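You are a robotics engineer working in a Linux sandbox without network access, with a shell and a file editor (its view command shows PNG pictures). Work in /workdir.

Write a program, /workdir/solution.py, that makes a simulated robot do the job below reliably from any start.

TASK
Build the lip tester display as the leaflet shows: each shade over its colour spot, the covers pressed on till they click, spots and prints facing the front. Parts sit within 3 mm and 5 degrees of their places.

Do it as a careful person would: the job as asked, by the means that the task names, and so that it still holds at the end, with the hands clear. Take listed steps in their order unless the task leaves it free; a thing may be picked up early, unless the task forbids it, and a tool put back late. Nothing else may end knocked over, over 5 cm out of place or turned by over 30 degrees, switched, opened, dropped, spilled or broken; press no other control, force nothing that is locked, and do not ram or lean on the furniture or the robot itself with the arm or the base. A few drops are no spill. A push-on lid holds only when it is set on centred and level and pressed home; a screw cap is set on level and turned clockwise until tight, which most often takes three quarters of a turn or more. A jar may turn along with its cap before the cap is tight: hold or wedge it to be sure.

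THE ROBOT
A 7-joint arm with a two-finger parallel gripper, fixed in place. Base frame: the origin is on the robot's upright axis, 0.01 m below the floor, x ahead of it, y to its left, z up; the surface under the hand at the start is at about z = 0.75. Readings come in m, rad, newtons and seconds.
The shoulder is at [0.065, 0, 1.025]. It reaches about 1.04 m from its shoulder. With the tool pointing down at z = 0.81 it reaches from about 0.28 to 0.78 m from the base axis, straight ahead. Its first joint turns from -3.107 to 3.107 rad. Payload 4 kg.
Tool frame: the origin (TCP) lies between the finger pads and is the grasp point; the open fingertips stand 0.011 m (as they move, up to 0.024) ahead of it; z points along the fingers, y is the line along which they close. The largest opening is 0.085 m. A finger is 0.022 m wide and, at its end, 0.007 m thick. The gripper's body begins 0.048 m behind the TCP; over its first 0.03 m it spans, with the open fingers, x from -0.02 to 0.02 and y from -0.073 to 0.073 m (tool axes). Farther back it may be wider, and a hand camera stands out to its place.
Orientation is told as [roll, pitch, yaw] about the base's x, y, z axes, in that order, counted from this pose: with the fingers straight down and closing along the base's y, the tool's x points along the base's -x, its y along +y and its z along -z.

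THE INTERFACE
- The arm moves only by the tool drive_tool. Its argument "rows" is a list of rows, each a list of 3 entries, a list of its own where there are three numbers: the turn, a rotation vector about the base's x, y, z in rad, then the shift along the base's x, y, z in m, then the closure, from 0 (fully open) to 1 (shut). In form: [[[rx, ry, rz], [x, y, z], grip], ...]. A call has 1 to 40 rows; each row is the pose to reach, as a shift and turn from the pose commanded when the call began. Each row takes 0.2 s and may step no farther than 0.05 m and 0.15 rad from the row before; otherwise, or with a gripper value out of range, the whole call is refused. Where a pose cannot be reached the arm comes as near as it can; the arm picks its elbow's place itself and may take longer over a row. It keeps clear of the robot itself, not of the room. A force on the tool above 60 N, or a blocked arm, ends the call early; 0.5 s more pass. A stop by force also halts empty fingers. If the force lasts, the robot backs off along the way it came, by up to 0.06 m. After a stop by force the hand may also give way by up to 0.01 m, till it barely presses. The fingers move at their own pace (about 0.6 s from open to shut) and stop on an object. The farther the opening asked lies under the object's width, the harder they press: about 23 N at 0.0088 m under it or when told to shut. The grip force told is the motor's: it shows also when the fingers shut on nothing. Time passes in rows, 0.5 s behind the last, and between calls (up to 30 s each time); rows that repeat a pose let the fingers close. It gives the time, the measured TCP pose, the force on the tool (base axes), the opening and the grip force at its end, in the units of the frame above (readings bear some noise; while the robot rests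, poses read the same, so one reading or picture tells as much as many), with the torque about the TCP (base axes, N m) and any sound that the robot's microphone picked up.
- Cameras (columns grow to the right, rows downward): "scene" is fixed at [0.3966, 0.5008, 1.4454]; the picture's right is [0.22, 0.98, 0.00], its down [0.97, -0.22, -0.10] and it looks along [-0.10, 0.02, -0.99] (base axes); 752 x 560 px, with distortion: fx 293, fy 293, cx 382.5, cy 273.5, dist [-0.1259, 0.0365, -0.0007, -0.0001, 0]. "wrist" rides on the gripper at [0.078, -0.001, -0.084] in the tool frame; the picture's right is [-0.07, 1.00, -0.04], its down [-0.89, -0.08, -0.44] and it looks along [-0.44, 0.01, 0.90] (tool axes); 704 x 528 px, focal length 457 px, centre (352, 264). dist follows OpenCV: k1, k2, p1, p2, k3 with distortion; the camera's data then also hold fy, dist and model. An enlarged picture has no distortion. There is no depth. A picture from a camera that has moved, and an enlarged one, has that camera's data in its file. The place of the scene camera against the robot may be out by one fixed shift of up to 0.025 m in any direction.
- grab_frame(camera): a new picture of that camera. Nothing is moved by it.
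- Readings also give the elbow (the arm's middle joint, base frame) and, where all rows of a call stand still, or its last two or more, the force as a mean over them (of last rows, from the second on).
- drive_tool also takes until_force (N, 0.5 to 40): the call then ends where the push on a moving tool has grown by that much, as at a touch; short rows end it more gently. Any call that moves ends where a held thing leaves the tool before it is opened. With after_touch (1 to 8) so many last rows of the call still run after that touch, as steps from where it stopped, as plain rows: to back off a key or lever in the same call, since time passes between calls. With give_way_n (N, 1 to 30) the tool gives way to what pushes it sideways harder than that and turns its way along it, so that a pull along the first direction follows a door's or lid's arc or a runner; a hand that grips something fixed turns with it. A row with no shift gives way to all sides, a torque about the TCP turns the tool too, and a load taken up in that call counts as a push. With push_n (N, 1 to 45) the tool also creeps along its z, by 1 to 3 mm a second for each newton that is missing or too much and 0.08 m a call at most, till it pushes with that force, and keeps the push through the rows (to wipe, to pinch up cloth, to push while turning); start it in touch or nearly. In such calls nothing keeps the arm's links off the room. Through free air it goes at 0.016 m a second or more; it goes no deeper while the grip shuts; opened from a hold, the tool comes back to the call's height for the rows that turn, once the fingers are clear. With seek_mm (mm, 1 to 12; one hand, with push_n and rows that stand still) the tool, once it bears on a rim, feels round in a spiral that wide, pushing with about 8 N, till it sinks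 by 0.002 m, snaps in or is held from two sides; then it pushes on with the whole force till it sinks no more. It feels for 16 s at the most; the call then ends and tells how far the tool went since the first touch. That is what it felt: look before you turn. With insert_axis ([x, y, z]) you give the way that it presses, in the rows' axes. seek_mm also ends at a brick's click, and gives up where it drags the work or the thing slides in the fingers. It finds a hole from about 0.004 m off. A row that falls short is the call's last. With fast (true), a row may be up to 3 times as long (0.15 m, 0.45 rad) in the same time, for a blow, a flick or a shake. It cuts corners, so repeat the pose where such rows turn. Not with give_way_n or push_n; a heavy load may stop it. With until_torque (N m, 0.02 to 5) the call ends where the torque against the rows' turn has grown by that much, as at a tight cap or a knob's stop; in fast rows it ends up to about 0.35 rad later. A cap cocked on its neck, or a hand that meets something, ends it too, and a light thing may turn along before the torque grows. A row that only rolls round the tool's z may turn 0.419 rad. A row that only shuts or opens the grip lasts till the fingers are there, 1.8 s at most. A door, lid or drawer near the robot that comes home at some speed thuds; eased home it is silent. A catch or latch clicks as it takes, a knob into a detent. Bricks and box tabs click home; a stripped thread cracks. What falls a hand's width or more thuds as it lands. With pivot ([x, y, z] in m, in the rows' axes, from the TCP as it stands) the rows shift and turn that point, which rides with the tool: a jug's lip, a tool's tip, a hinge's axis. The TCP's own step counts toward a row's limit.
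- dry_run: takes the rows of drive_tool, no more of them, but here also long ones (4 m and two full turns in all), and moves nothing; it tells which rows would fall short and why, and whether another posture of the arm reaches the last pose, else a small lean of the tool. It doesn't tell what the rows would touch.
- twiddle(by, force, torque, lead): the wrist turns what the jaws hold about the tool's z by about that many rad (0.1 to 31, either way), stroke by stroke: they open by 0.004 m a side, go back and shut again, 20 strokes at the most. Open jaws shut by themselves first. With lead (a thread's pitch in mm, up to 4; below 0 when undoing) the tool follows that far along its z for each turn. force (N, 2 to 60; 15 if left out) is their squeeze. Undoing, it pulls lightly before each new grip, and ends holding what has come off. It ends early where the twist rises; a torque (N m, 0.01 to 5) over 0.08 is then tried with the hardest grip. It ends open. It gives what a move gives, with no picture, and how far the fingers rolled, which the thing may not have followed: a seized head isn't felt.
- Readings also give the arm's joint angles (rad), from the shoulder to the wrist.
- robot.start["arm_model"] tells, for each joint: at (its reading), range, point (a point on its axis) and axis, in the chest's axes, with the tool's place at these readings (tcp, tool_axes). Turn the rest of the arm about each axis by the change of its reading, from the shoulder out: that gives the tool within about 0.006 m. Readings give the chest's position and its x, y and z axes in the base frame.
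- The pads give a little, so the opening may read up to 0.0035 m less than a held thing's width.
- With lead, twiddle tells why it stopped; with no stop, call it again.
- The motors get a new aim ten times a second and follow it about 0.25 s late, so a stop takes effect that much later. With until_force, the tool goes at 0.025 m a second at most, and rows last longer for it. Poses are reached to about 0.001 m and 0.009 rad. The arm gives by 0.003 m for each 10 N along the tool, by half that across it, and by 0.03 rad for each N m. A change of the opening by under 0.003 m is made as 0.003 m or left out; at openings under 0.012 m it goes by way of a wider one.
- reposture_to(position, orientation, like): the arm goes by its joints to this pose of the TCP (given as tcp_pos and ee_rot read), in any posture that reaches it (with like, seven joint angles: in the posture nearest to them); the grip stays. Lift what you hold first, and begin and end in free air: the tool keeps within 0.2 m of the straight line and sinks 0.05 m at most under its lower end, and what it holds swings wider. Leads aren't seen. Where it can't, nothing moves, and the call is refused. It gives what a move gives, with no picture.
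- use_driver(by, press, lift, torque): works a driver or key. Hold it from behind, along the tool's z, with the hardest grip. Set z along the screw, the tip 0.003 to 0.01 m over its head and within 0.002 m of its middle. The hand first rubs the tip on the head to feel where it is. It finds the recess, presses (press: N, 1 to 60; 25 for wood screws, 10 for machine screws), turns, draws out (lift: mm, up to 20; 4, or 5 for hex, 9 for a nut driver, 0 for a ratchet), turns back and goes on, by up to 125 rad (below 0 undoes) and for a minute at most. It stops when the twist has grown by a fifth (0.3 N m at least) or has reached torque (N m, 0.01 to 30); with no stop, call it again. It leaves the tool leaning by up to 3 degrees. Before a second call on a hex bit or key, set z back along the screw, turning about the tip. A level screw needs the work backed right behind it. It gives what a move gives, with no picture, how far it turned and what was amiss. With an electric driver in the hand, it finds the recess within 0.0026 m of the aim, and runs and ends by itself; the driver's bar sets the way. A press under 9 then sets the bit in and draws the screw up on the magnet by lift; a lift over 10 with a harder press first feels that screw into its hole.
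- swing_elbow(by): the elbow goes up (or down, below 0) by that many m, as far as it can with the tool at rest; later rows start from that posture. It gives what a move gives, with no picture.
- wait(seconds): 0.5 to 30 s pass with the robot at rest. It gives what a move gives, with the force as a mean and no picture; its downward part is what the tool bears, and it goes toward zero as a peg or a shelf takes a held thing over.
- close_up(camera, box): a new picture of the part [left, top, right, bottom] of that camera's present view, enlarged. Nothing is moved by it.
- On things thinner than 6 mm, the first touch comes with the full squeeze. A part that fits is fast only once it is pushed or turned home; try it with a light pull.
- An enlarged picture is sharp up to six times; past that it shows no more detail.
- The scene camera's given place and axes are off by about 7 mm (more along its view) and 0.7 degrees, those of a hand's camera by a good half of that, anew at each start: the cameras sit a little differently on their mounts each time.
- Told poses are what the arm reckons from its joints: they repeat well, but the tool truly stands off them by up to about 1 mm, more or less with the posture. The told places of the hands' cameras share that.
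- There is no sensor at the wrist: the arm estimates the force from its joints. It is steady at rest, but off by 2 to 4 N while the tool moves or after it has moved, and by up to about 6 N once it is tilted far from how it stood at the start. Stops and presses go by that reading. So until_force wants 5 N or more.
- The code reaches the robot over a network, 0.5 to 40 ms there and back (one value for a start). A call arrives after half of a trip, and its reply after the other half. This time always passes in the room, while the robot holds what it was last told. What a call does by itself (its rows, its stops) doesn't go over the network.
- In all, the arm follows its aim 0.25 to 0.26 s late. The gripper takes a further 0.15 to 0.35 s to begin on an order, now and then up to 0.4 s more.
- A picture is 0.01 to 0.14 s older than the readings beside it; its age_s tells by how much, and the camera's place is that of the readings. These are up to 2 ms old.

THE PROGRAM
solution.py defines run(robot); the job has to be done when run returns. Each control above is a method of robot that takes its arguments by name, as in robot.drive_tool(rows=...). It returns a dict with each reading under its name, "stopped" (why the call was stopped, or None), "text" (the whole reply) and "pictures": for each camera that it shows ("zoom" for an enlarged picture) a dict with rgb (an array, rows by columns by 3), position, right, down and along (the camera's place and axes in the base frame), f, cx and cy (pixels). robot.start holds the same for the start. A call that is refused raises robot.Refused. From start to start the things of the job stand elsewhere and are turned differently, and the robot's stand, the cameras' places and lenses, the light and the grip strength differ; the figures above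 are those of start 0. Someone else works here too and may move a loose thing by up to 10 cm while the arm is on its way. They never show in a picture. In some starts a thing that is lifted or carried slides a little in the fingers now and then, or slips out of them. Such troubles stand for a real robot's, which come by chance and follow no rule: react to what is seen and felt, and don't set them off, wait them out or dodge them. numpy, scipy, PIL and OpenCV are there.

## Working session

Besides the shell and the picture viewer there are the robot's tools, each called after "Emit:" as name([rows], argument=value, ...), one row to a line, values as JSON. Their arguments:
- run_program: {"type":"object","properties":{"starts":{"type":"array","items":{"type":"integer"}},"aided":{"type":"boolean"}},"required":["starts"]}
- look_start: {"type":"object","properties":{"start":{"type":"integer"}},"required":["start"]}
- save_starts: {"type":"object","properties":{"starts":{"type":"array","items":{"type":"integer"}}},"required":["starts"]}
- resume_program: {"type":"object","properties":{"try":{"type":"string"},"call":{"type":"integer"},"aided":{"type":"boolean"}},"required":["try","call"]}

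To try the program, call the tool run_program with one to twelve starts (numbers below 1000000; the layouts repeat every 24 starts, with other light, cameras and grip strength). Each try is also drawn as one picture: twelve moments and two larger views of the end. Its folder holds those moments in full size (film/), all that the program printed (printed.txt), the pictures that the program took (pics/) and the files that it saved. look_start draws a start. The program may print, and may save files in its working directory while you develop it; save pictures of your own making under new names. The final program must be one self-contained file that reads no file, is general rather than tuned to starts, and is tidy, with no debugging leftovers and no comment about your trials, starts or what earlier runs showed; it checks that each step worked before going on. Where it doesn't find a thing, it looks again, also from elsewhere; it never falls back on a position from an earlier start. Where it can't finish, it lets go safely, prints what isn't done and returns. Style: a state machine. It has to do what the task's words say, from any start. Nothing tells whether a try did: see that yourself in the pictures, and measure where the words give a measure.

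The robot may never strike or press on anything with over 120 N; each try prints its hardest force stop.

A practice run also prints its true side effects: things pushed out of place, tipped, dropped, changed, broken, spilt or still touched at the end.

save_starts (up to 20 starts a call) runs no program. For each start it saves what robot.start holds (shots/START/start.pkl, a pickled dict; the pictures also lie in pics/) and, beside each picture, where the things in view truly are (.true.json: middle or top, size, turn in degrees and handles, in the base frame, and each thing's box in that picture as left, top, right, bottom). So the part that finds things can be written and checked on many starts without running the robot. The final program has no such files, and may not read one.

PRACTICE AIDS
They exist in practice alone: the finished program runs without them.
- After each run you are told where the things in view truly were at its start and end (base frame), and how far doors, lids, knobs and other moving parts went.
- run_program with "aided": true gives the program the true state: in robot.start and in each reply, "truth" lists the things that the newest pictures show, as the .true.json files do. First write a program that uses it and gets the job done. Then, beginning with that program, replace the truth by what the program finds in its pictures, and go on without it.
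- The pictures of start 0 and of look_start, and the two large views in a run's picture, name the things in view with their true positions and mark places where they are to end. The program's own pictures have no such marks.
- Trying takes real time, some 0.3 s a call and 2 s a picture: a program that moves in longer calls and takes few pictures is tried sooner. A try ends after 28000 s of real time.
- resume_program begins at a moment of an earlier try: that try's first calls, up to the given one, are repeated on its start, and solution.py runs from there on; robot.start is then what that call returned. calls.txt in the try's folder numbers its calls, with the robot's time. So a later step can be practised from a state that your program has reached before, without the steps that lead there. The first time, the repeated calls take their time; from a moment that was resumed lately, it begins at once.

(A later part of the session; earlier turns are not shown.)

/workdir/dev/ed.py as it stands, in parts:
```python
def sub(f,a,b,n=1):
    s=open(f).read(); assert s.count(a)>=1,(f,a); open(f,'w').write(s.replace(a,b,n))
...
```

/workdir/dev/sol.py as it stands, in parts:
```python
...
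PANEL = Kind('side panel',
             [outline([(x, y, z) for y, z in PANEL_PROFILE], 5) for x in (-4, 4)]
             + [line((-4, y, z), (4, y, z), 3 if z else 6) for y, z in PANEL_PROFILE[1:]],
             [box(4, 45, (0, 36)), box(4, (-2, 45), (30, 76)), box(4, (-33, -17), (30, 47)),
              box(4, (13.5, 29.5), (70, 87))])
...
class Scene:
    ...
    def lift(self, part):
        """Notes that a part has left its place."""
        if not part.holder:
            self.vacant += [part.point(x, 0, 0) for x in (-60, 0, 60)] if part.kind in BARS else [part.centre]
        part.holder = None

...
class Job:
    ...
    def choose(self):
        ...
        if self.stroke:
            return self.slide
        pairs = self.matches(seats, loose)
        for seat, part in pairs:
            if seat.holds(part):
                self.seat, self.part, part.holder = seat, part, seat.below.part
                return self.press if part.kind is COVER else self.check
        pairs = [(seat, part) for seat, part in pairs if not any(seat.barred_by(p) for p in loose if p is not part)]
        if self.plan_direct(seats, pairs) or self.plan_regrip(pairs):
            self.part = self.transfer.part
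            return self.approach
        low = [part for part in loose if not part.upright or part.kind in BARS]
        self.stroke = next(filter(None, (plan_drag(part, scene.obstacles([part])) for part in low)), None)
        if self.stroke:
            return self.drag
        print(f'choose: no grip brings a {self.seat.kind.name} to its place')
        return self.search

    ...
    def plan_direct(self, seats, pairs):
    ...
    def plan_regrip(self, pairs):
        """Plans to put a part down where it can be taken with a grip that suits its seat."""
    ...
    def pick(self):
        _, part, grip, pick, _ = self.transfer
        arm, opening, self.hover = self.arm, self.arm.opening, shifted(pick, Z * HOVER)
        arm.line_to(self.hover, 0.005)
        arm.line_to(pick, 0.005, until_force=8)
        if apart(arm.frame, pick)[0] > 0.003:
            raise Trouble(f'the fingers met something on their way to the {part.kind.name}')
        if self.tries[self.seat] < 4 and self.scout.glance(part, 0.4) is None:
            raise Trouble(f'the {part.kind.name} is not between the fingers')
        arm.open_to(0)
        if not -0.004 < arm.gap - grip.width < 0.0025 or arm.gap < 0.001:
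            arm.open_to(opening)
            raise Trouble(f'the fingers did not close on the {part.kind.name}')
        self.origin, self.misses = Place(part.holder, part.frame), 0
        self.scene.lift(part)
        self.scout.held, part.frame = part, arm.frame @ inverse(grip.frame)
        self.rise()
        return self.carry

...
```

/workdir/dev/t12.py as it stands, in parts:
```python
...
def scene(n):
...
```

```bash
cd /workdir && cat src/70_scout.py
```

```text
# ---------------------------------------------------------------- looking about

TABLE_HEIGHT = 0.745
WORK_AREA = (-0.25, -0.45), (1.0, 1.0)
SURVEY_RINGS = (0.46, (80, 50, 20, -10, -35)), (0.72, (-25, -3, 19, 41, 63, 85))
STOCK = {PANEL: 2, LIPSTICK_BAR: 1, GLOSS_BAR: 1, HEADER: 1, STRIP: 1, CUP: 1, GLOSS: 4, LIPSTICK: 4, COVER: 4}


class Scout:
    """Carries the wrist camera about and keeps the scene up to date."""

    def __init__(self, arm):
        self.arm, self.scene, self.mount, self.held = arm, None, np.eye(4), None
        self.lens = View(arm.robot.grab_frame(camera='wrist')['pictures']['wrist'], self.mount)
        self.camera = inverse(arm.frame) @ self.lens.told
        self.views = []

    def hand(self):
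        held = self.held.at(inverse(self.arm.frame) @ self.held.frame).solids() if self.held else ()
        return Hand(max(self.arm.gap, self.arm.opening), held)

    def way_to(self, goal):
        if self.scene is None:
            return route(self.arm.frame, goal, self.hand(), [], TABLE_HEIGHT)
        return route(self.arm.frame, goal, self.hand(), self.scene.obstacles([self.held]), self.scene.floor)

    def moving(self, move, *arguments, **options):
        """Makes a move of the arm; what is held goes along."""
        start, gap = self.arm.frame, self.arm.gap
        arrived = move(*arguments, **options)
        if self.held:
            self.held.frame = self.arm.frame @ inverse(start) @ self.held.frame
            if self.arm.dropped or self.arm.gap < 0.6 * gap:
                part, self.held = self.held, None
                self.scene.forget(part)
                raise Trouble(f'the {part.kind.name} slipped out of the fingers')
        return arrived

    def travel(self, goal):
        """Moves through free air."""
        for attempt in range(3):
            way = self.way_to(goal)
            if way is None:
                raise Trouble('there is no free way')
            arrived = self.moving(self.arm.follow, way, 0.8 if self.held or attempt else 1.0)
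            self.moving(self.arm.raise_elbow)
            if arrived:
                return
            if attempt and not self.held:
                self.arm.unwind()
        raise Trouble('the arm does not get there')

    def snap(self, points=None):
        """A picture from where the hand is, enlarged about the points if any are given."""
        if points is None:
            picture = self.arm.robot.grab_frame(camera='wrist')['pictures']['wrist']
        else:
            self.lens.told = self.arm.frame @ self.camera
            pixels, size = self.lens.project(points), self.lens.size
            half = size * np.clip(((np.ptp(pixels, axis=0) + 90) / size).max(), 0.4, 1) / 2
            middle = np.clip((pixels.min(0) + pixels.max(0)) / 2, half, size - half)
            corners = np.r_[middle - half, middle + half].round(2).tolist()
            picture = self.arm.robot.close_up(camera='wrist', box=corners)['pictures']['zoom']
        return View(picture, self.mount, [solid.moved(self.arm.frame) for solid in finger_solids(self.arm.gap)])

    def aimed(self, eye, target, twist):
        """The tool pose that puts the camera at the eye with the target in view, leaning no more than it must."""
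        outward = level(heading(target - SHOULDER) + twist)
        along = unit(target - eye)
        relief = swing(along, -Z - 0.2 * outward)
        along = turn(relief * min(1, 0.2 / (np.linalg.norm(relief) + 1e-9))) @ along
        down = unit(np.cross(along, np.cross(outward, Z)))
        return pose(eye, np.c_[np.cross(down, along), down, along]) @ inverse(self.camera)

    def look_at(self, points, earlier=(), slant=0.5, facing=None, but=(), headroom=0.1, twist=0.0, near=0.24):
        """Takes a picture of the points from a new side, about this slant off the vertical. None if it cannot."""
        target, solids = points.mean(0), self.scene.obstacles()
        nearest = max(near, 2.3 * np.linalg.norm(points - target, axis=1).max())
        sides = np.array([Z] + [level(bearing) * np.sin(tilt) + Z * np.cos(tilt)
                                for tilt in (0.25, 0.45, 0.65, 0.85) for bearing in np.radians(np.arange(0, 360, 24))])
        merits = -np.abs(np.arccos(sides[:, 2]) - slant)
        if earlier:
            known = unit([view.eye - target for view in earlier])
            merits += 2 * np.minimum(np.arccos(np.clip(sides @ known.T, -1, 1)).min(1), 0.7)
        if facing is not None:
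            merits += np.where(sides @ facing > 0.3, 2 * sides @ facing, -np.inf)
        extras = np.repeat([0, 0.08, 0.17], len(sides))
        eyes = target + np.tile(sides, (3, 1)) * (nearest + extras[:, None])
        frames = np.array([self.aimed(eye, target, twist) for eye in eyes])
        merits = np.tile(merits, 3) - 2 * extras - strain(frames)
        merits -= 0.5 * np.linalg.norm((frames - self.arm.frame)[:, :3, 3], axis=1)
        merits[frames[:, 2, 3] < self.scene.floor + headroom] = -np.inf
        hiding = [(self.scene.solids(but) + self.scene.clutter, 0.002)]
        for index in np.nonzero(np.isfinite(merits))[0]:
            merits[index] += 4 * in_sight(points[::len(points) // 30 + 1], eyes[index], hiding).mean()
        hand = self.hand()
        for index in np.argsort(-merits)[:min(60, np.isfinite(merits).sum())]:
            if hand.room(frames[[index]], solids, 0.03)[0] >= 0.03 and self.way_to(frames[index]):
                self.travel(frames[index])
                return self.snap(points)
        return None

    def look_round(self, points, slants, **options):
        views = []
        for slant in slants:
            views += filter(None, [self.look_at(points, views, slant, **options)])
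        return views

    def look_over(self, place, radius, slants):
        """Pictures of a patch of the table."""
        ring = [np.r_[place[:2], self.scene.floor + 0.03] + radius * level(angle) for angle in np.arange(12) * np.pi / 6]
        return self.look_round(np.array(ring), slants)

    def survey(self, offset=0.0):
        """Pictures of the whole table from high above."""
        views = []
        for radius, bearings in SURVEY_RINGS:
            for bearing in np.radians(bearings) - offset:
                outward = level(bearing)
                eye = np.r_[SHOULDER[:2], TABLE_HEIGHT + 0.455] + radius * outward
                self.travel(pose(eye, np.c_[np.cross(outward, Z), -outward, -Z]) @ inverse(self.camera))
                views.append(self.snap())
        return views

    # ---- checking what is known

    def refit(self, part, views, slack=0.003):
        """A copy of the part fitted to the views."""
        solids = self.scene.solids([part])
        if not part.upright and len(views) > 1:
            return fit_lying(part, views, solids)
        return fit_standing(part, views, solids, slack)

    def glance(self, part, least, slack=0.002):
        """The part's pose, corrected by a picture from where the hand is. None if that shows it is not there."""
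        views = [self.snap()]
        if not visible_edges(part, views, self.scene.solids([part])):
            return part.frame
        seen = self.refit(part, views, slack)
        return seen.frame if seen.match > least else None

    def inspect(self, part):
        """Looks closely at a part and corrects its place. False if the pictures show that it is not there."""
        views = self.look_round(part.skin(), (0.55, 0.55) if part.upright else (0.5, 0.5, 0.3),
                                but=self.scene.group(part))
        fitted = self.refit(part, views, 0.004)
        if 0.25 < fitted.match < 0.75 and part.upright and len(views) > 1:
            askew = fit_askew(part, views, self.scene.solids([part]))
            fitted = askew if askew.match > max(0.7, fitted.match + 0.12) else fitted
        part.match, part.views = fitted.match, views
        if part.match > FOUND:
            self.scene.move(part, fitted.frame)
        return part.match > FOUND or not visible_edges(part, views, self.scene.solids([part]))

    def read_faces(self, part, reading):
        """Looks at a part's front and back in turn, the nearer one first. Gives its pose for each, and the reading."""
        sides = [part.at(part.seat(0, 0, 0, yaw)) for yaw in (0, np.pi)]
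        for side in sorted(sides, key=lambda s: s.frame[:3, 1] @ (SHOULDER - s.centre)):
            half = part.kind.solids[0].half / MM
            points = np.array([side.point(*half * (x, -1, z)) for x in np.linspace(-1, 1, 5) for z in (1.2, 2)])
            view = self.look_at(points, slant=0.8, facing=-side.frame[:3, 1], but=[part])
            yield side.frame, reading(side, [view] if view else part.views, self.scene.solids([part]))

    def study(self, part):
        """Finds out which way round a part stands, and its shade or those of its spots."""
        solids, about = self.scene.solids([part]), pose(axes=turn(Z * np.pi))
        if part.kind is LIPSTICK:
            part.colour = side_colour(part, part.views, solids, 6, 24)
        elif part.kind is GLOSS:
            low_views = self.look_round(part.skin(), (0.85,), but=[part]) if part.upright else []
            colours = (side_colour(part, views, solids, 30, 49) for views in (low_views, part.views))
            part.colour = next((colour for colour in colours if colour is not None), None)
        elif part.kind in (PANEL, TRAY):
            sides = [fit(part.at(frame), part.views, resting(part, 0.001), solids, 0.002)
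                     for frame in (part.frame, part.frame @ about)]
            part.frame = max(sides, key=lambda side: side.match).frame
        elif part.kind in BARS:
            for frame, spots in self.read_faces(part, spot_colours):
                if spots is not None:
                    part.frame, part.colour = frame if spots else frame @ about, spots or None
                if spots:
                    break
        elif part.kind in (HEADER, STRIP):
            for frame, contrast in self.read_faces(part, print_contrast):
                if contrast is not None:
                    part.frame = frame if contrast > 0.085 else frame @ about
                    break
        part.views = []

    # ---- finding things

    def find_base(self):
        """Finds the base, and by it the table's height, the size of the kit and how the camera sits."""
        chart, yaws = Chart(self.views, *WORK_AREA, 0.004), np.radians(np.arange(0, 360, 3))
        base = max((chart.search(Part(BASE, pose(Z * TABLE_HEIGHT), scale), yaws, 1)[0]
                    for scale in (0.94, 0.98, 1.02, 1.06)), key=lambda part: part.match)
        ways, self.scene = resting(base, 0.01, 0.01), Scene(base)
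        views = self.views + self.look_round(base.skin(), (0.0, 0.65, 0.65, 0.65), but=[base], headroom=0.27)
        mount = np.eye(4)
        for reach in (0.016, 0.016, 0.012, 0.003):
            trials = []
            for yaw in (0, np.pi):
                self.mount[:] = mount
                side = fit(base.at(base.seat(0, 0, 0, yaw)), views, ways, reach=reach, sizing=0.03, mounting=1)
                trials.append((side, self.mount.copy()))
            base, mount = max(trials, key=lambda trial: trial[0].match)
        self.mount[:] = mount if base.match >= 0.65 else np.eye(4)
        if base.match < 0.65:
            raise Trouble('the display base was not found')
        self.scene, self.views = Scene(base), views

    def calibrate(self):
        """Refines the camera's mount with near pictures of the base, taken with the hand turned this way and that."""
        scene, base, views = self.scene, self.scene.base, list(self.views)
        for twist, share in ((-1.5, 1.0), (-1.5, 0.3), (0.0, 0.3), (1.5, 0.3), (1.5, 1.0)):
            points = base.centre + share * (base.skin() - base.centre)
            views += self.look_round(points, (0.3,), but=[base], twist=twist, near=0.17)
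        for reach in (0.004, 0.002):
            fit(base, views, resting(base, 0.01, 0.01), scene.solids([base]), reach, sizing=0.03, mounting=1)
        for part in scene.parts[1:]:
            part.frame, part.scale = shifted(part.frame, Z * (base.frame[2, 3] - scene.floor)), base.scale
        scene.floor, scene.scale = base.frame[2, 3], base.scale

    def find_large(self):
        """Finds the rack with what stands in it, the tray and the bars."""
        scene, chart = self.scene, Chart(self.views, *WORK_AREA, 0.004)
        for guess in scene.candidates(FULL_RACK, chart, STANDING, [scene.floor], 4):
            extent = np.vstack([guess.skin(), guess.skin() + Z * 0.15])
            views = self.look_round(extent, (0.5, 0.6), headroom=0.27)
            near = Chart(self.views + views, guess.centre - 0.2, guess.centre + 0.2, 0.003)
            found = scene.candidates(FULL_RACK, near, STANDING, [scene.floor], 3)
            if found and found[0].match > 0.68:
                break
        else:
            raise Trouble('the rack was not found')
        rack = scene.add(Part(RACK, found[0].frame, scene.scale))
        for kind, y, yaw in RACK_SLOTS:
            scene.add(Part(kind, rack.seat(0, y, 5, yaw), scene.scale), rack).views = near.views
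        self.views = near.views
        if not scene.adopt(scene.candidates(TRAY, chart, STANDING, [scene.floor], 3), 1):
            raise Trouble('the tray was not found')
        bars = scene.adopt(scene.candidates(LIPSTICK_BAR, chart, STANDING, [scene.floor], 3)
                           + scene.candidates(GLOSS_BAR, chart, STANDING, [scene.floor], 3), 2)
        self.map_clutter(self.views)
        self.calibrate()
        if len(bars) == 2:
            for part, kind in zip(sorted(bars, key=lambda bar: -top_brightness(bar, self.views)), BARS):
                part.kind = kind
        for part in [rack, *scene.all(TRAY), *bars]:
            self.inspect(part)
        for part in bars + scene.group(rack) + scene.all(TRAY):
            self.study(part)

    def map_clutter(self, views):
        """Notes the things that are not of the kit. A leaflet that was seen once is kept in mind."""
        scene = self.scene
        found = clutter_in(views, scene.solids(), scene.floor)
        boards = [solid for solid in scene.clutter if not solid.round] or [solid for solid in found if not solid.round]
        scene.clutter = boards + [solid for solid in found if solid.round]

    def find(self, kind, views, low, high, sure=0.72):
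        """Searches the views for missing things of a kind, and looks closely at each that seems to be one."""
        scene, chart = self.scene, Chart(views, low, high, 0.002 if kind.tubes else 0.003)
        for attitude in attitudes_of(kind):
            if len(scene.all(kind)) >= STOCK[kind]:
                return
            count, misses = 100 if kind is LIPSTICK and attitude is STANDING else 20 if kind.tubes else 5, 0
            for part in scene.candidates(kind, chart, attitude, scene.levels(kind, attitude), count):
                if len(scene.all(kind)) >= STOCK[kind] or part.match < sure - 0.32 or misses == 3:
                    break
                if not scene.taken(part, scene.solids()):
                    misses += not self.confirm(part, sure)

    def confirm(self, part, sure):
        """Adds a missing part to the scene if a close look bears out that it is there."""
        scene = self.scene
        if len(scene.all(part.kind)) < STOCK[part.kind]:
            self.inspect(scene.add(part, scene.holder_of(part)))
            if part.match > sure:
                scene.missed.pop(part.kind, None)
                self.study(part)
            else:
                scene.forget(part)
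        return part in scene.parts

    def follow(self, holder, views):
        """Finds the base, the rack or the tray again near where it was."""
        scene = self.scene
        chart = Chart(views, holder.centre - 0.3, holder.centre + 0.3, 0.003)
        guesses = [holder] + chart.search(holder.at(pose(Z * scene.floor, holder.frame[:3, :3])), np.radians(np.arange(-60, 61, 2)), 3)
        trials = []
        for frame in [guess.frame for guess in guesses]:
            scene.move(holder, frame)
            trials.append(self.refit(holder, views, 0.006))
        best = max(trials, key=lambda trial: trial.match)
        scene.move(holder, (best if best.match > max(FOUND, trials[0].match + 0.05) else trials[0]).frame)

    def review(self, views):
        """Holds what is known against new pictures: follows holders that moved and forgets parts that are gone."""
        scene = self.scene
        shown = [part for part in scene.parts
                 if any(view.frames(part.skin()).mean() > 0.7 for view in views)]
        for part in shown:
            if part.kind not in STOCK:
                self.follow(part, views)
        bearing = [part.holder for part in scene.parts]
        if any(part.kind in BARS and part.holder is scene.base for part in scene.parts):
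            bearing += scene.all(PANEL)
        for part in shown:
            if part.kind in STOCK and part not in bearing and visible_edges(part, views, scene.solids([part])):
                if self.refit(part, views).match < FOUND and not self.inspect(part):
                    scene.miss(part)
```

```bash
cd /workdir && cat src/40_scene.py; cat build.py dev/ed.py dev/sum.py; cat dev/tail.py 2>/dev/null | head -150
```

```text
# ---------------------------------------------------------------- colours

def tint(rgb):
    """A colour without its brightness."""
    rgb = np.asarray(rgb, float) + 4
    return rgb / rgb.sum(-1, keepdims=True)


def side_colour(part, views, solids, low, high):
    """The colour of a round part's side between two heights of its drawing, or None where no view shows it."""
    samples = []
    for view in views:
        eye = apply(inverse(part.frame), view.eye)
        if np.hypot(eye[0], eye[1]) > 0.3 * abs(eye[2]):
            points = np.array([part.point(*level(heading(eye) + side) * part.kind.tubes[0][0] + Z * z)
                               for side in (-0.6, -0.3, 0.3, 0.6) for z in np.linspace(low, high, 6)])
            samples.extend(view.colours(points)[view.sees(points, solids)])
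    return np.median(samples, axis=0) if len(samples) > 8 else None


def face_colours(part, views, solids, places, normal):
    """The colours at places of a flat face in the view that shows them best, or None."""
    points, normal = np.array([part.point(*place) for place in places]), part.frame[:3, :3] @ normal
    for view in sorted(views, key=lambda v: -unit(v.eye - points.mean(0)) @ normal):
        if unit(view.eye - points.mean(0)) @ normal > 0.22 and view.sees(points, solids).all():
            return view.colours(points)
    return None


def spot_colours(bar, views, solids):
    """The colours of the spots on the bar's front: none if it is plain, None if it is not seen."""
    places = [(x + dx, -19, z) for x in POCKETS + (-95, -85, 85, 95) for dx in (-4, 0, 4) for z in (8, 9, 10)]
    colours = face_colours(bar, views, solids, places, -Y)
    if colours is None:
        return None
    colours = np.median(colours.reshape(8, 9, 3), axis=1)
    contrast = np.linalg.norm(tint(colours[:4]) - np.median(tint(colours[4:]), axis=0), axis=1)
    return list(colours[:4]) if np.median(contrast) > 0.09 else []


def top_brightness(bar, views):
    colours = face_colours(bar, views, (), [(x, y, 18) for x in (-80, -40, 0, 40, 80) for y in (-12, 12)], Z)
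    return 0.0 if colours is None else np.percentile(colours.sum(1), 30)


def print_contrast(card, views, solids):
    """How much the colour changes over the card's front, or None if that is not seen."""
    width, thickness, height = card.kind.solids[0].half / MM * 2
    heights = np.linspace(max(25, height * 0.6), height * 0.88, 8)
    places = [(x, -thickness / 2, z) for x in np.linspace(-0.4, 0.4, 40) * width for z in heights]
    colours = face_colours(card, views, solids, places, -Y)
    if colours is None:
        return None
    shades = np.log(colours.sum(1) + 30).reshape(40, 8)
    return np.abs(np.diff(shades, axis=0)).mean(0).max()


def fit_lying(part, views, solids):
    """A copy of a lying part, fitted with all freedom. Of a tube's two ends, shape or colour tells the top."""
    ways, height = resting(part, 0.003, 0.004, 0.1), part.kind.height / MM

    def turned_over(tube):
        return tube.at(turned(tube.frame, tube.frame[:3, 0] * np.pi, tube.centre))

    trials = [part.at(part.frame)] + [turned_over(part)] * (part.kind in (LIPSTICK, CUP))
    part = max((fit(trial, views, ways, solids, 0.006) for trial in trials), key=lambda trial: trial.match)
    if part.match < 0.3:
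        return part
    if part.kind in (COVER, GLOSS):
        fit(part, views, ways, solids)
        foot, top = (side_colour(part, views, solids, z, z + 2) for z in (1, height - 3))
        if foot is not None and top is not None and (tint(top).min() < tint(foot).min()) != (part.kind is COVER):
            part = turned_over(part)
    return fit(part, views, ways, solids, 0.003)


def tipped(part, axis, moves):
    """Copies of a part tipped over the edges of its foot at both ends of an axis, so far that it moves this much."""
    half = part.kind.solids[0].half @ axis
    for side, move in itertools.product((-1, 1), moves):
        rotvec = part.frame[:3, :3] @ np.cross(Z, axis) * side * move / max(2 * half, part.kind.height)
        yield part.at(turned(part.frame, rotvec, part.point(*axis * side * half / MM)))


def fit_standing(part, views, solids, slack):
    """A fitted copy of a standing part. The header may lean in its slot."""
    trials, ways = [part.at(part.frame)], resting(part, slack)
    if part.kind is HEADER:
        trials += tipped(part, Y, (0.004, 0.008, 0.012))
        ways = np.vstack([ways, np.r_[-0.1 * part.frame[:3, 1], part.frame[:3, 0]] * 0.03])
    return max((fit(trial, views, ways, solids, slack) for trial in trials), key=lambda trial: trial.match)


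def fit_askew(part, views, solids):
    """A fitted copy of a part that may be propped up on something."""
    ways = resting(part, 0.003, 0.003, 0.004 / np.ptp(part.kind.skin))
    trials = (trial for axis in (X, Y) for trial in tipped(part, axis, (0.005, 0.01, 0.016, 0.024)))
    return max((fit(trial, views, ways, solids) for trial in trials), key=lambda trial: trial.match)


# ---------------------------------------------------------------- other things on the table

def textured_points(views):
    """Points in space from features that two views share."""
    sift, matcher, points = cv2.SIFT_create(700), cv2.BFMatcher(), [np.zeros((0, 3))]
    features = [(view, *sift.detectAndCompute(cv2.cvtColor(view.rgb, cv2.COLOR_RGB2GRAY), None)) for view in views]
    for (a, keys_a, marks_a), (b, keys_b, marks_b) in itertools.combinations(features, 2):
        if min(len(keys_a), len(keys_b)) < 10 or not 0.08 < np.linalg.norm(a.eye - b.eye) < 0.4:
            continue
        pairs = [m for m, n in matcher.knnMatch(marks_a, marks_b, k=2) if m.distance < 0.8 * n.distance]
        if pairs:
            ray_a = a.rays(np.array([keys_a[m.queryIdx].pt for m in pairs]))
            ray_b = b.rays(np.array([keys_b[m.trainIdx].pt for m in pairs]))
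            normal, base = np.cross(ray_a, ray_b), b.eye - a.eye
            depth = (np.cross(base, ray_b) * normal).sum(1) / np.maximum((normal ** 2).sum(1), 1e-9)
            good = (np.abs(unit(normal) @ base) < 0.0012) & (depth > 0.1) & (depth < 0.8)
            points.append((a.eye + depth[:, None] * ray_a)[good])
    return np.unique(np.vstack(points).round(3), axis=0)


def board_through(points, floor):
    """The leaning board that most of the points lie on, or None."""
    triples = points[np.random.default_rng(0).integers(len(points), size=(300, 3))]
    normals = unit(np.cross(triples[:, 1] - triples[:, 0], triples[:, 2] - triples[:, 0]))
    on = np.abs(normals @ points.T - (normals * triples[:, 0]).sum(1, keepdims=True)) < 0.004
    on &= (np.hypot(normals[:, 0], normals[:, 1]) > 0.4)[:, None]
    points = points[on[on.sum(1).argmax()]]
    if len(points) < 15:
        return None
    middle = points.mean(0)
    normal = np.linalg.svd(points - middle, full_matrices=False)[2][2]
    normal *= np.sign(normal[2])
    across = unit(np.cross(Z, normal))
    up = np.cross(normal, across)
    foot = middle + up * (floor - middle[2]) / up[2]
    along = (points - foot) @ across / MM
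    return box((along.min() - 45, along.max() + 45), (-10, 420), (-60, 2)).moved(pose(foot, np.c_[across, up, normal]))


def clutter_in(views, known, floor):
    """Solids for the printed things that are not of the kit: leaflets and cartons."""
    points = textured_points(views)
    keep = points[:, 2] > floor + 0.012
    for solid in known:
        keep &= solid.distance(points) > 0.015
    points, solids = points[keep], []
    if len(points) < 2:
        return solids
    groups = fclusterdata(points, 0.07, 'distance')
    for group in (points[groups == label] for label in np.unique(groups)):
        if len(group) >= 15 and group[:, 2].max() > floor + 0.07:
            solids.append(board_through(group, floor))
        elif len(group) >= 8 and np.median(group[:, 2]) < floor + 0.06:
            middle = np.median(group, axis=0)
            solids.append(rod(28, (floor - middle[2]) / MM, 0).moved(pose(middle)))
    return [solid for solid in solids if solid]


# ---------------------------------------------------------------- the table

STANDING, LYING = np.eye(3), turn(Y * np.pi / 2)
FOUND = 0.5


def attitudes_of(kind):
    """The ways in which a kind of part may rest."""
    if kind.tubes:
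        return STANDING, LYING
    return (STANDING, LYING, LYING.T) if kind is PANEL else (STANDING, turn(X * np.pi / 2))


class Place:
    """Where a part may be put: its pose on a holder, or on the table, and how deep it goes in."""

    def __init__(self, holder, frame, depth=None):
        self.holder, self.local, self.depth = holder, frame, depth or 0.0
        if holder:
            self.local = inverse(holder.frame) @ frame
            self.depth = depth or max(0.0, holder.kind.height * holder.scale - self.local[2, 3])

    @property
    def frame(self):
        return self.holder.frame @ self.local if self.holder else self.local


class Scene:
    """All that is known about the table."""

    def __init__(self, base):
        self.base, self.parts, self.clutter, self.vacant, self.missed = base, [base], [], [], {}
        self.floor, self.scale = base.frame[2, 3], base.scale

    def all(self, kind):
        return [part for part in self.parts if part.kind is kind]

    def add(self, part, holder=None):
        part.holder = holder
        self.parts.append(part)
        return part

    def group(self, part):
        """The part and all that it carries."""
        return [part] + [p for child in self.parts if child.holder is part for p in self.group(child)]

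    def move(self, part, frame):
        change = frame @ inverse(part.frame)
        for member in self.group(part):
            member.frame = change @ member.frame

    def solids(self, but=()):
        return [solid for part in self.parts if part not in but for solid in part.solids()]

    def obstacles(self, but=()):
        table = Solid(pose(Z * (self.floor - 0.1)), (3, 3, 0.1))
        return [*self.solids(but), *self.clutter, *itertools.chain(*self.missed.values()), table]

    def levels(self, kind, attitude):
        """The heights of the surfaces on which a part may rest."""
        if attitude is STANDING and kind is not COVER:
            return [self.floor + (0 if kind in (LIPSTICK, CUP, *BARS) else 0.005 * self.scale)]
        return [self.floor + height * self.scale for height in (0, TRAY.height, BASE.height)]

    def holder_of(self, part):
        """The base, rack or tray that a part stands on, or None."""
        return next((holder for holder in self.parts if holder.kind in (BASE, RACK, TRAY)
                     and holder.solids()[0].distance(np.r_[part.centre[:2], holder.centre[2]]) < 0), None)

    def forget(self, part):
        self.parts = [other for other in self.parts if other not in self.group(part)]

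    def miss(self, part):
        """Forgets a part that is not seen any more. The arm keeps clear of its place till it turns up."""
        self.missed[part.kind] = part.solids()
        self.forget(part)

    def lift(self, part):
        """Notes that a part has left its place."""
        if not part.holder:
            self.vacant += [part.point(x, 0, 0) for x in (-60, 0, 60)] if part.kind in BARS else [part.centre]
        part.holder = None

    def stops(self, part):
        """Places where a part can be put down for a new grip."""
        if part.kind in (PANEL, HEADER, STRIP):
            rack = self.all(RACK)[0]
            slots = [(rack, (0, y, 5), yaw) for kind, y, yaw in RACK_SLOTS if kind is part.kind]
            slots += [(self.base, foot, 0.0) for kind, foot in BASE_SLOTS if kind is part.kind]
            places = [Place(holder, holder.seat(*foot, yaw + half)) for holder, foot, yaw in slots for half in (0, np.pi)]
        else:
            attitudes = (STANDING, LYING.T) if part.kind.tubes and part.kind is not CUP else (STANDING, turn(Z * np.pi / 2))
            places = [Place(None, self.laid(part.kind, turn(Z * heading(spot - SHOULDER)) @ attitude, spot, self.floor).frame)
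                      for spot in self.vacant for attitude in attitudes]
        others = [solid for other in self.parts if other is not part for solid in other.solids()] + self.clutter

        def free(place):
            skin = part.at(place.frame).skin()
            skin = skin[skin[:, 2] > self.floor + 0.035] if place.holder else skin
            return all(solid.distance(skin).min() > (0.002 if place.holder else 0.025) for solid in others)

        return sorted(filter(free, places), key=lambda place: abs(np.linalg.norm(place.frame[:2, 3]) - 0.55))

    def laid(self, kind, attitude, spot, height):
        """A part that rests in this attitude on a surface, with its middle over a spot."""
        part = Part(kind, pose(axes=attitude), self.scale)
        return part.at(pose(np.r_[spot[:2] - part.centre[:2], height - part.skin()[:, 2].min()], attitude))

    def candidates(self, kind, chart, attitude, heights, count):
        """The likeliest places of a kind of thing that no known part takes up, fitted to the chart's views."""
        solids, found = self.solids(), []
        size, standing = np.ptp(kind.skin, axis=0).max(), attitude is STANDING
        yaws = np.arange(0, 2 * np.pi, 2.5 * chart.cell / size)
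        if kind.tubes:
            yaws = [0.0] if standing else np.radians(np.arange(0, 180, 12))
        for height in heights:
            model = self.laid(kind, attitude, np.zeros(2), height)
            places = [place for place in chart.search(model, yaws, 3 * count) if not self.taken(place, solids)]
            found += [fit(part, chart.views, resting(part, 0.003), solids) if standing else fit_lying(part, chart.views, solids)
                      for part in places[:count]]
        return sorted(found, key=lambda part: -part.match)

    @staticmethod
    def taken(part, solids):
        """Whether the middle of the part lies in or against one of the solids."""
        room = 0.6 * part.kind.solids[0].half.min()
        return any(np.linalg.norm(s.centre - part.centre) < s.radius + room and s.distance(part.centre) < room
                   for s in solids)

    def adopt(self, candidates, count):
        """Adds the best of the candidates that keep clear of each other, up to a count."""
        added = []
        for part in sorted(candidates, key=lambda part: -part.match):
            if len(added) < count and part.match > FOUND and not self.taken(part, self.solids()):
                added.append(self.add(part))
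        return added
"""python3 build.py [debug|none] : joins src/*.py; 'debug' appends dev/debug_tail.py"""
import glob, sys
text = '\n\n'.join(open(f).read().rstrip('\n') + '\n' for f in sorted(glob.glob('/workdir/src/*.py')))
open('/workdir/dev/sol.py', 'w').write(text)
mode = sys.argv[1] if len(sys.argv) > 1 else 'final'
if mode != 'none':
    open('/workdir/solution.py', 'w').write(text + ('' if mode == 'final' else '\n\n' + open(f'/workdir/dev/{mode}_tail.py').read()))
def sub(f,a,b,n=1):
    s=open(f).read(); assert s.count(a)>=1,(f,a); open(f,'w').write(s.replace(a,b,n))
def cut(f,a,b,new):
    s=open(f).read(); i=s.index(a); j=s.index(b,i) if b else len(s); open(f,'w').write(s[:i]+new+s[j:])
H,K,V,C,P,A,S,J=['/workdir/src/'+n+'.py' for n in '10_head 20_kit 30_vision 40_scene 50_plan 60_arm 70_scout 80_job'.split()]
D='/workdir/dev/debug_tail.py'
"""python3 dev/sum.py runs/017* : one short token per transfer, full lines for anything odd"""
import sys,re
import numpy as np
def vec(s): return np.array(re.search(r'\[([^\]]*)\]',s).group(1).replace(',',' ').split(),float)
for d in sys.argv[1:]:
    out=[d.split('/')[-1]]; 
    for l in open(d+'/log.txt'):
        l=l.rstrip(); b=l[10:].strip(); n=l[:4].strip()
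        if b.startswith('calib'): out.append(b[:22]+b[b.index(' clutter'):])
        elif b.startswith('CHOOSE'):
            nm=b[7:re.search(r' \(| None',b).start()]; c=float(re.search(r'cost (\S+)',b).group(1)); t=re.search(r'tilt (\S+)',b).group(1)
            out.append('|'+{'side panel':'P','lipstick bar':'W','gloss bar':'B','lipstick':'L','lip gloss':'G','cover':'C','wand cup':'U','price strip':'S','header card':'H'}[nm]+(f'{c}/{t}' if c>1.2 else ''))
        elif b.startswith('refit') and b.split()[1] in('approach','pick','align','check'):
            m=float(re.search(r' (\d\.\d\d) d',b).group(1)); dd=np.linalg.norm(vec(b))
            if m<.68 or dd>3: out.append(f'{b.split()[1][:2]}@{n}:{m}/{dd:.0f}')
        elif b.startswith('in hand') and 'err' in b[:24]:
            e=vec(b); t=int(re.search(r'tilt (\d+)',b).group(1))
            if np.abs(e).max()>2.5 or t>2: out.append(f'slid@{n}{e.tolist()}t{t}')
        elif b.startswith('down') or b.startswith('seek'):
            z=vec(b)[2]
            if z>2.8 or z<-2 or b[0]=='s': out.append(f'{b[:4]}{z:.0f}')
        elif b.startswith('shades'):
            x,y=map(float,b.split()[1:])
            if y<1.6*x: out.append(b)
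        elif b.startswith('TROUBLE') or b.startswith('NOTE'): out.append('{@'+n+' '+re.sub(r'\s+',' ',b.split(' ',1)[1].split(' -> ')[0])[:110]+'}')
        elif b.startswith('!!') and 'snap' not in b and 'sank' not in b and 'swing_elbow' not in b: out.append(f'!!@{n} {b[3:110]}')
        elif b.startswith('real'): out.append(l[:10]+b)
        elif 'Error' in l: out.append(l)
    print(' '.join(out))
```

```bash
cd /workdir && cat dev/debug_tail.py; cat dev/t23.py
```

```text
import time, pickle, sys, traceback
np.set_printoptions(precision=1, suppress=True, linewidth=200)
_log = open('log.txt', 'w')
_S = {'truth': [], 't': 0, 'pic': 0, 'n': 0}
def LOG(*a):
    print('%4d %4d' % (_S['n'], _S['t']), *a, file=_log, flush=True)
class _Robot:
    def __init__(s, r): s.r, s.start, s.Refused = r, r.start, r.Refused; _S['truth'] = r.start.get('truth') or []
    def __getattr__(s, name):
        def call(**kw):
            _S['n'] += 1
            r = getattr(s.r, name)(**kw)
            if r.get('pictures'): _S['truth'] = r.get('truth') or []; _S['picture'] = list(r['pictures'].values())[0]
            _S['t'] = r.get('time_s', _S['t'])
            if (r.get('stopped') and 'until_force' not in kw) or 'out of reach' in r['text'] or r.get('heard'):
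                LOG('   !!', name, r.get('stopped'), r.get('heard'), 'SHORT' * ('out of reach' in r['text']), r.get('joint angles'))
            return r
        return call
_NAMES = {'side panel': 'stepped side panel', 'lipstick': 'matt lipstick', 'lip gloss': 'sealed lip gloss', 'cover': 'lipstick cover'}
def _err(part, axes=np.eye(3)):
    T = [t for t in _S['truth'] if t['name'] == _NAMES.get(part.kind.name, part.kind.name)]
    if not T: return '-'
    t = min(T, key=lambda t: np.linalg.norm(t['centre'] - part.centre))
    return 'err%s yaw %s tilt %s' % ((part.centre - t['centre']) @ axes * 1e3, '-' if part.kind.tubes else '%.1f' % np.degrees(wrap(heading(part.frame[:3, 0]) - np.radians(t['yaw']))), t['tilt'])
def _wrap(cls, name, after):
    f = getattr(cls, name)
    def g(self, *a, **k):
        r = f(self, *a, **k); after(self, r, *a, **k); return r
    g.__name__ = name; setattr(cls, name, g)
_wrap(Scout, 'refit', lambda s, r, part, views, *a, **k: LOG('  refit', [n for n in (sys._getframe(2).f_code.co_name, sys._getframe(3).f_code.co_name) if n != 'glance'][0], part.kind.name, 'lying' * (not part.upright), len(views), '%.2f' % r.match, 'd', (r.centre - part.centre) * 1e3, _err(r)))
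_wrap(Scout, 'study', lambda s, r, part: LOG('  study', part.kind.name, part.centre * 1e3, None if part.colour is None else np.round(part.colour, 3).tolist(), _err(part)))
_wrap(Scout, 'find_base', lambda s, r: LOG('base %.2f scale %.3f' % (s.scene.base.match, s.scene.scale), _err(s.scene.base)))
def _chosen(s, r):
    t = s.transfer
    if r == s.approach: LOG('CHOOSE', t.part.kind.name, s.seat.foot, 'parking' * s.parking, 'cost %.1f' % t.cost, 'width %.0f' % (t.grip.width * 1e3), 'tilt %.0f' % np.degrees(between(t.grip.frame[:3, 2], -Z)), t.grip.frame[:3, 3] * 1e3, 'lean %.0f' % np.degrees(between(t.release[:3, 2], Z)))
_wrap(Job, 'choose', _chosen)
_wrap(Job, 'pick', lambda s, r: LOG('  picked gap %.1f' % (s.arm.gap * 1e3), 'q', np.array(s.arm.joints)))
_wrap(Scout, 'calibrate', lambda s, r: LOG('calib %.2f scale %.3f' % (s.scene.base.match, s.scene.scale), len(s.scene.base.views), _err(s.scene.base), s.mount[:3, 3] * 1e3, rotvec_of(s.mount) * 1e3, 'clutter', ''.join('Bo'[c.round] for c in s.scene.clutter)))
def _after(s, r, trouble, state):
    LOG('TROUBLE', state.__name__, trouble, '->', r and r.__name__, 'tcp', s.arm.frame[:3, 3] * 1e3, 'gap %.1f' % (s.arm.gap * 1e3))
_wrap(Job, 'after', _after)
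def _over(s, r, place, *a):
    LOG('  look_over', len(r), [(t['name'][-9:], np.round(np.array(t['centre']) * 1e3).astype(int).tolist(), t['yaw'], t['tilt']) for t in _S['truth'] if t['tilt'] > 5])
_wrap(Scout, 'look_over', _over)
_align = Job.align
def align(s):
    try: return _align(s)
    finally:
        part = s.transfer.part; view = View(_S['picture'], s.scout.mount, [x.moved(s.arm.frame) for x in finger_solids(s.arm.gap)])
        LOG('  in hand: belief', _err(part), 'firm %.2f' % firmness(part, view) if part.kind.tubes else '', 'lying' * int(s.origin.frame[2, 2] < .9))
Job.align = align
_insert = Job.insert
def insert(s):
    _S['home'] = s.transfer.release @ inverse(s.transfer.part.frame) @ s.arm.frame
    try: return _insert(s)
    finally: LOG('   down', (s.arm.frame - _S['home'])[:3, 3] * 1e3, 'F', s.arm.force, 'q', np.array(s.arm.joints))
Job.insert = insert
_seek = Arm.seek
def seek(s): LOG('   seek', (s.frame - _S['home'])[:3, 3] * 1e3); _seek(s)
Arm.seek = seek
_wrap(Job, 'slide', lambda s, r: LOG('NOTE slide', s.stroke.holder.kind.name, len(s.stroke.frames) - 1, 'from home', np.array(apart(s.stroke.holder.frame, s.homes.get(s.stroke.holder, s.stroke.holder.frame))) * [1e3, 57.3]))
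_wrap(Job, 'drag', lambda s, r: LOG('NOTE drag', s.part.kind.name, s.stroke.travel * 1e3))
_wrap(Job, 'straighten', lambda s, r: r == s.release and LOG('NOTE again'))
_follow = Scout.follow
def follow(s, h, views):
    f = h.frame; _follow(s, h, views); d = np.array(apart(f, h.frame)) * [1e3, 57.3]
    if d[0] > 3: LOG('NOTE follow', h.kind.name, d)
Scout.follow = follow
_wrap(Scene, 'forget', lambda s, r, p: sys._getframe(2).f_code.co_name != 'confirm' and LOG('NOTE forget', p.kind.name, p.centre * 1e3, '%.2f' % p.match))
_wrap(Job, 'plan_regrip', lambda s, r, pairs: LOG('NOTE regrip', r, r and s.place.frame[:3, 2:].T.ravel() * [1, 1, 1, 1e3, 1e3, 1e3]))
def _matches(s, r, seats, loose):
    if s.seat.spot is not None and len(seats) == 4:
        U = ((tint(s.seat.below.part.colour)[:, None] - tint([p.colour for p in loose])) ** 2).sum(2)
        c = sorted(U[range(4), list(p)].sum() for p in itertools.permutations(range(4)))
        LOG('shades %.4f %.4f' % (c[0], c[1]))
_wrap(Job, 'matches', _matches)
_choose = Job.choose
def choose(s):
    sc = s.scene; ix = lambda p: sc.parts.index(p) if p in sc.parts else None
    _S.setdefault('states', {})[_S['n']] = dict(parts=[(p.kind.name, p.frame, p.colour, ix(p.holder)) for p in sc.parts], clutter=[(c.frame, c.half, c.round) for c in sc.clutter],
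        vacant=list(sc.vacant), floor=sc.floor, scale=sc.scale, mount=s.scout.mount.copy(), seats=[ix(x.part) for x in s.seats], homes={ix(h): f for h, f in s.homes.items()}, opening=s.arm.opening, tool=s.arm.frame)
    pickle.dump(_S['states'], open('states.pkl', 'wb'))
    return _choose(s)
Job.choose = choose
def _verdict(robot):
    T = robot.grab_frame(camera='scene').get('truth')
    if not T: return
    b = [t for t in T if t['name'] == 'display base'][0]; k = max(b['size']) / 0.230
    base = Part(BASE, pose(np.array(b['centre']) - Z * 0.012 * k, turn(Z * np.radians(b['yaw']))), k); out = []
    for seat in itertools.chain(*leaflet(base)):
        p = seat.filled; C = [t for t in T if t['name'] == _NAMES.get(p.kind.name, p.kind.name)]
        if not C: continue
        t = min(C, key=lambda t: np.linalg.norm(t['centre'] - p.centre)); e = (t['centre'] - p.centre) @ base.frame[:3, :3] * 1e3
        yaw = 0 if p.kind.tubes else np.degrees(wrap(np.radians(t['yaw'] - b['yaw'])))
        if (np.linalg.norm(e) > 2.2 or abs(yaw) > 2 or t['tilt'] > 1) and not (p.kind is COVER and np.linalg.norm(e) > 20): out.append('%s%s y%.0f t%d' % (p.kind.name, e, yaw, t['tilt']))
    LOG('NOTE VERDICT', out or 'all within 2.2 mm')
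def run(robot):
    import resource
    t0 = time.time()
    try: Job(_Robot(robot)).run()
    except Exception: LOG(traceback.format_exc()); print(traceback.format_exc()[-400:])
    _verdict(robot)
    LOG('real', int(time.time() - t0), 'cpu', int(time.process_time()), 'MB', resource.getrusage(0).ru_maxrss // 1000)
"""offline run of Job.choose on all layouts with ideal execution"""
from t12 import *
def job_of(n):
    sc=scene(n); j=Job.__new__(Job); j.scene=sc; j.steps=leaflet(sc.base); j.tries=Counter(); j.homes={}; j.parking=False
    r,s,h=[sc.all(k)[0] for k in (RACK,STRIP,HEADER)]
    r.frame=pose((s.frame+h.frame)[:3,3]/2-Z*.005*sc.scale,turn(Z*(heading((h.frame-s.frame)[:3,3])-np.pi/2)))
    for p in sc.parts:
        if p.kind in STOCK: p.holder=sc.holder_of(p)
    col=np.array([[200,0,0],[0,200,0],[0,0,200],[99,99,99]])
    for b in BARS: sc.all(b)[0].colour=list(col)
    for k in (LIPSTICK,GLOSS):
        for p,c in zip(sc.all(k),col): p.colour=c
    return j
if __name__=='__main__':
  for n in map(int,sys.argv[1:]):
    j=job_of(n+24); sc=j.scene; o=f'{n}'; t0=time.time()
    while True:
        st=j.choose()
        if st==j.tidy:
            try: st=j.tidy()
            except AttributeError: break
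        if st==j.approach:
            t=j.transfer; sc.lift(t.part); t.part.frame=j.place.frame; t.part.holder=j.place.holder
            if not j.parking: j.seat.part=t.part
            if j.parking or t.cost>1.5: o+=' %s%s %.1f/%d'%(t.part.kind.name[-5:],'*'*j.parking,t.cost,round(np.degrees(between(t.grip.frame[:3,2],-Z))))
        elif st==j.slide:
            h,F=j.stroke.holder,j.stroke.frames[:9]; j.homes.setdefault(h,h.frame); sc.move(h,F[-1]@inverse(F[0])@h.frame)
            o+=' [%s %d t%d->%d,%d°]'%(h.kind.name[-4:],len(j.stroke.frames)-1,np.degrees(between(F[0,:3,2],-Z)),*np.array(apart(h.frame,j.homes[h]))*[1e3,57.3])
        else: o+=' FAIL '+st.__name__+' '+j.seat.kind.name; break
    print(o,'t%d'%(time.time()-t0),flush=True)
```

```bash
cd /workdir/dev && export OMP_NUM_THREADS=1 && python3 - <<'E'
from ed import *
sub(J,"""        if self.plan_direct(seats, pairs) or self.plan_regrip(pairs):
""","""        relays = [(self.seat, seat.part) for seat in step if seat.part and seat.kind is PANEL]
        if self.plan_direct(seats, pairs) or self.plan_regrip(pairs) or self.plan_direct(seats, relays):
""")
sub(J,"""        self.scene.lift(part)
""","""        self.scene.lift(part)
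        for seat in self.seats:
            seat.part = None if seat.part is part else seat.part
""")
E
cd .. && python3 build.py debug && cd dev && timeout 550 python3 t23.py 9 19
```

```text
9 cover 1.6/64 [rack 4 t11->39,2°] t23
19 panel* 1.0/32 [base 4 t17->39,5°] d cup 1.8/5 [rack 27 t17->79,0°] [rack 19 t17->160,0°] [rack 10 t17->238,0°] [rack 24 t11->159,0°] [rack 16 t11->79,0°] [rack 8 t11->1,0°] t37
```

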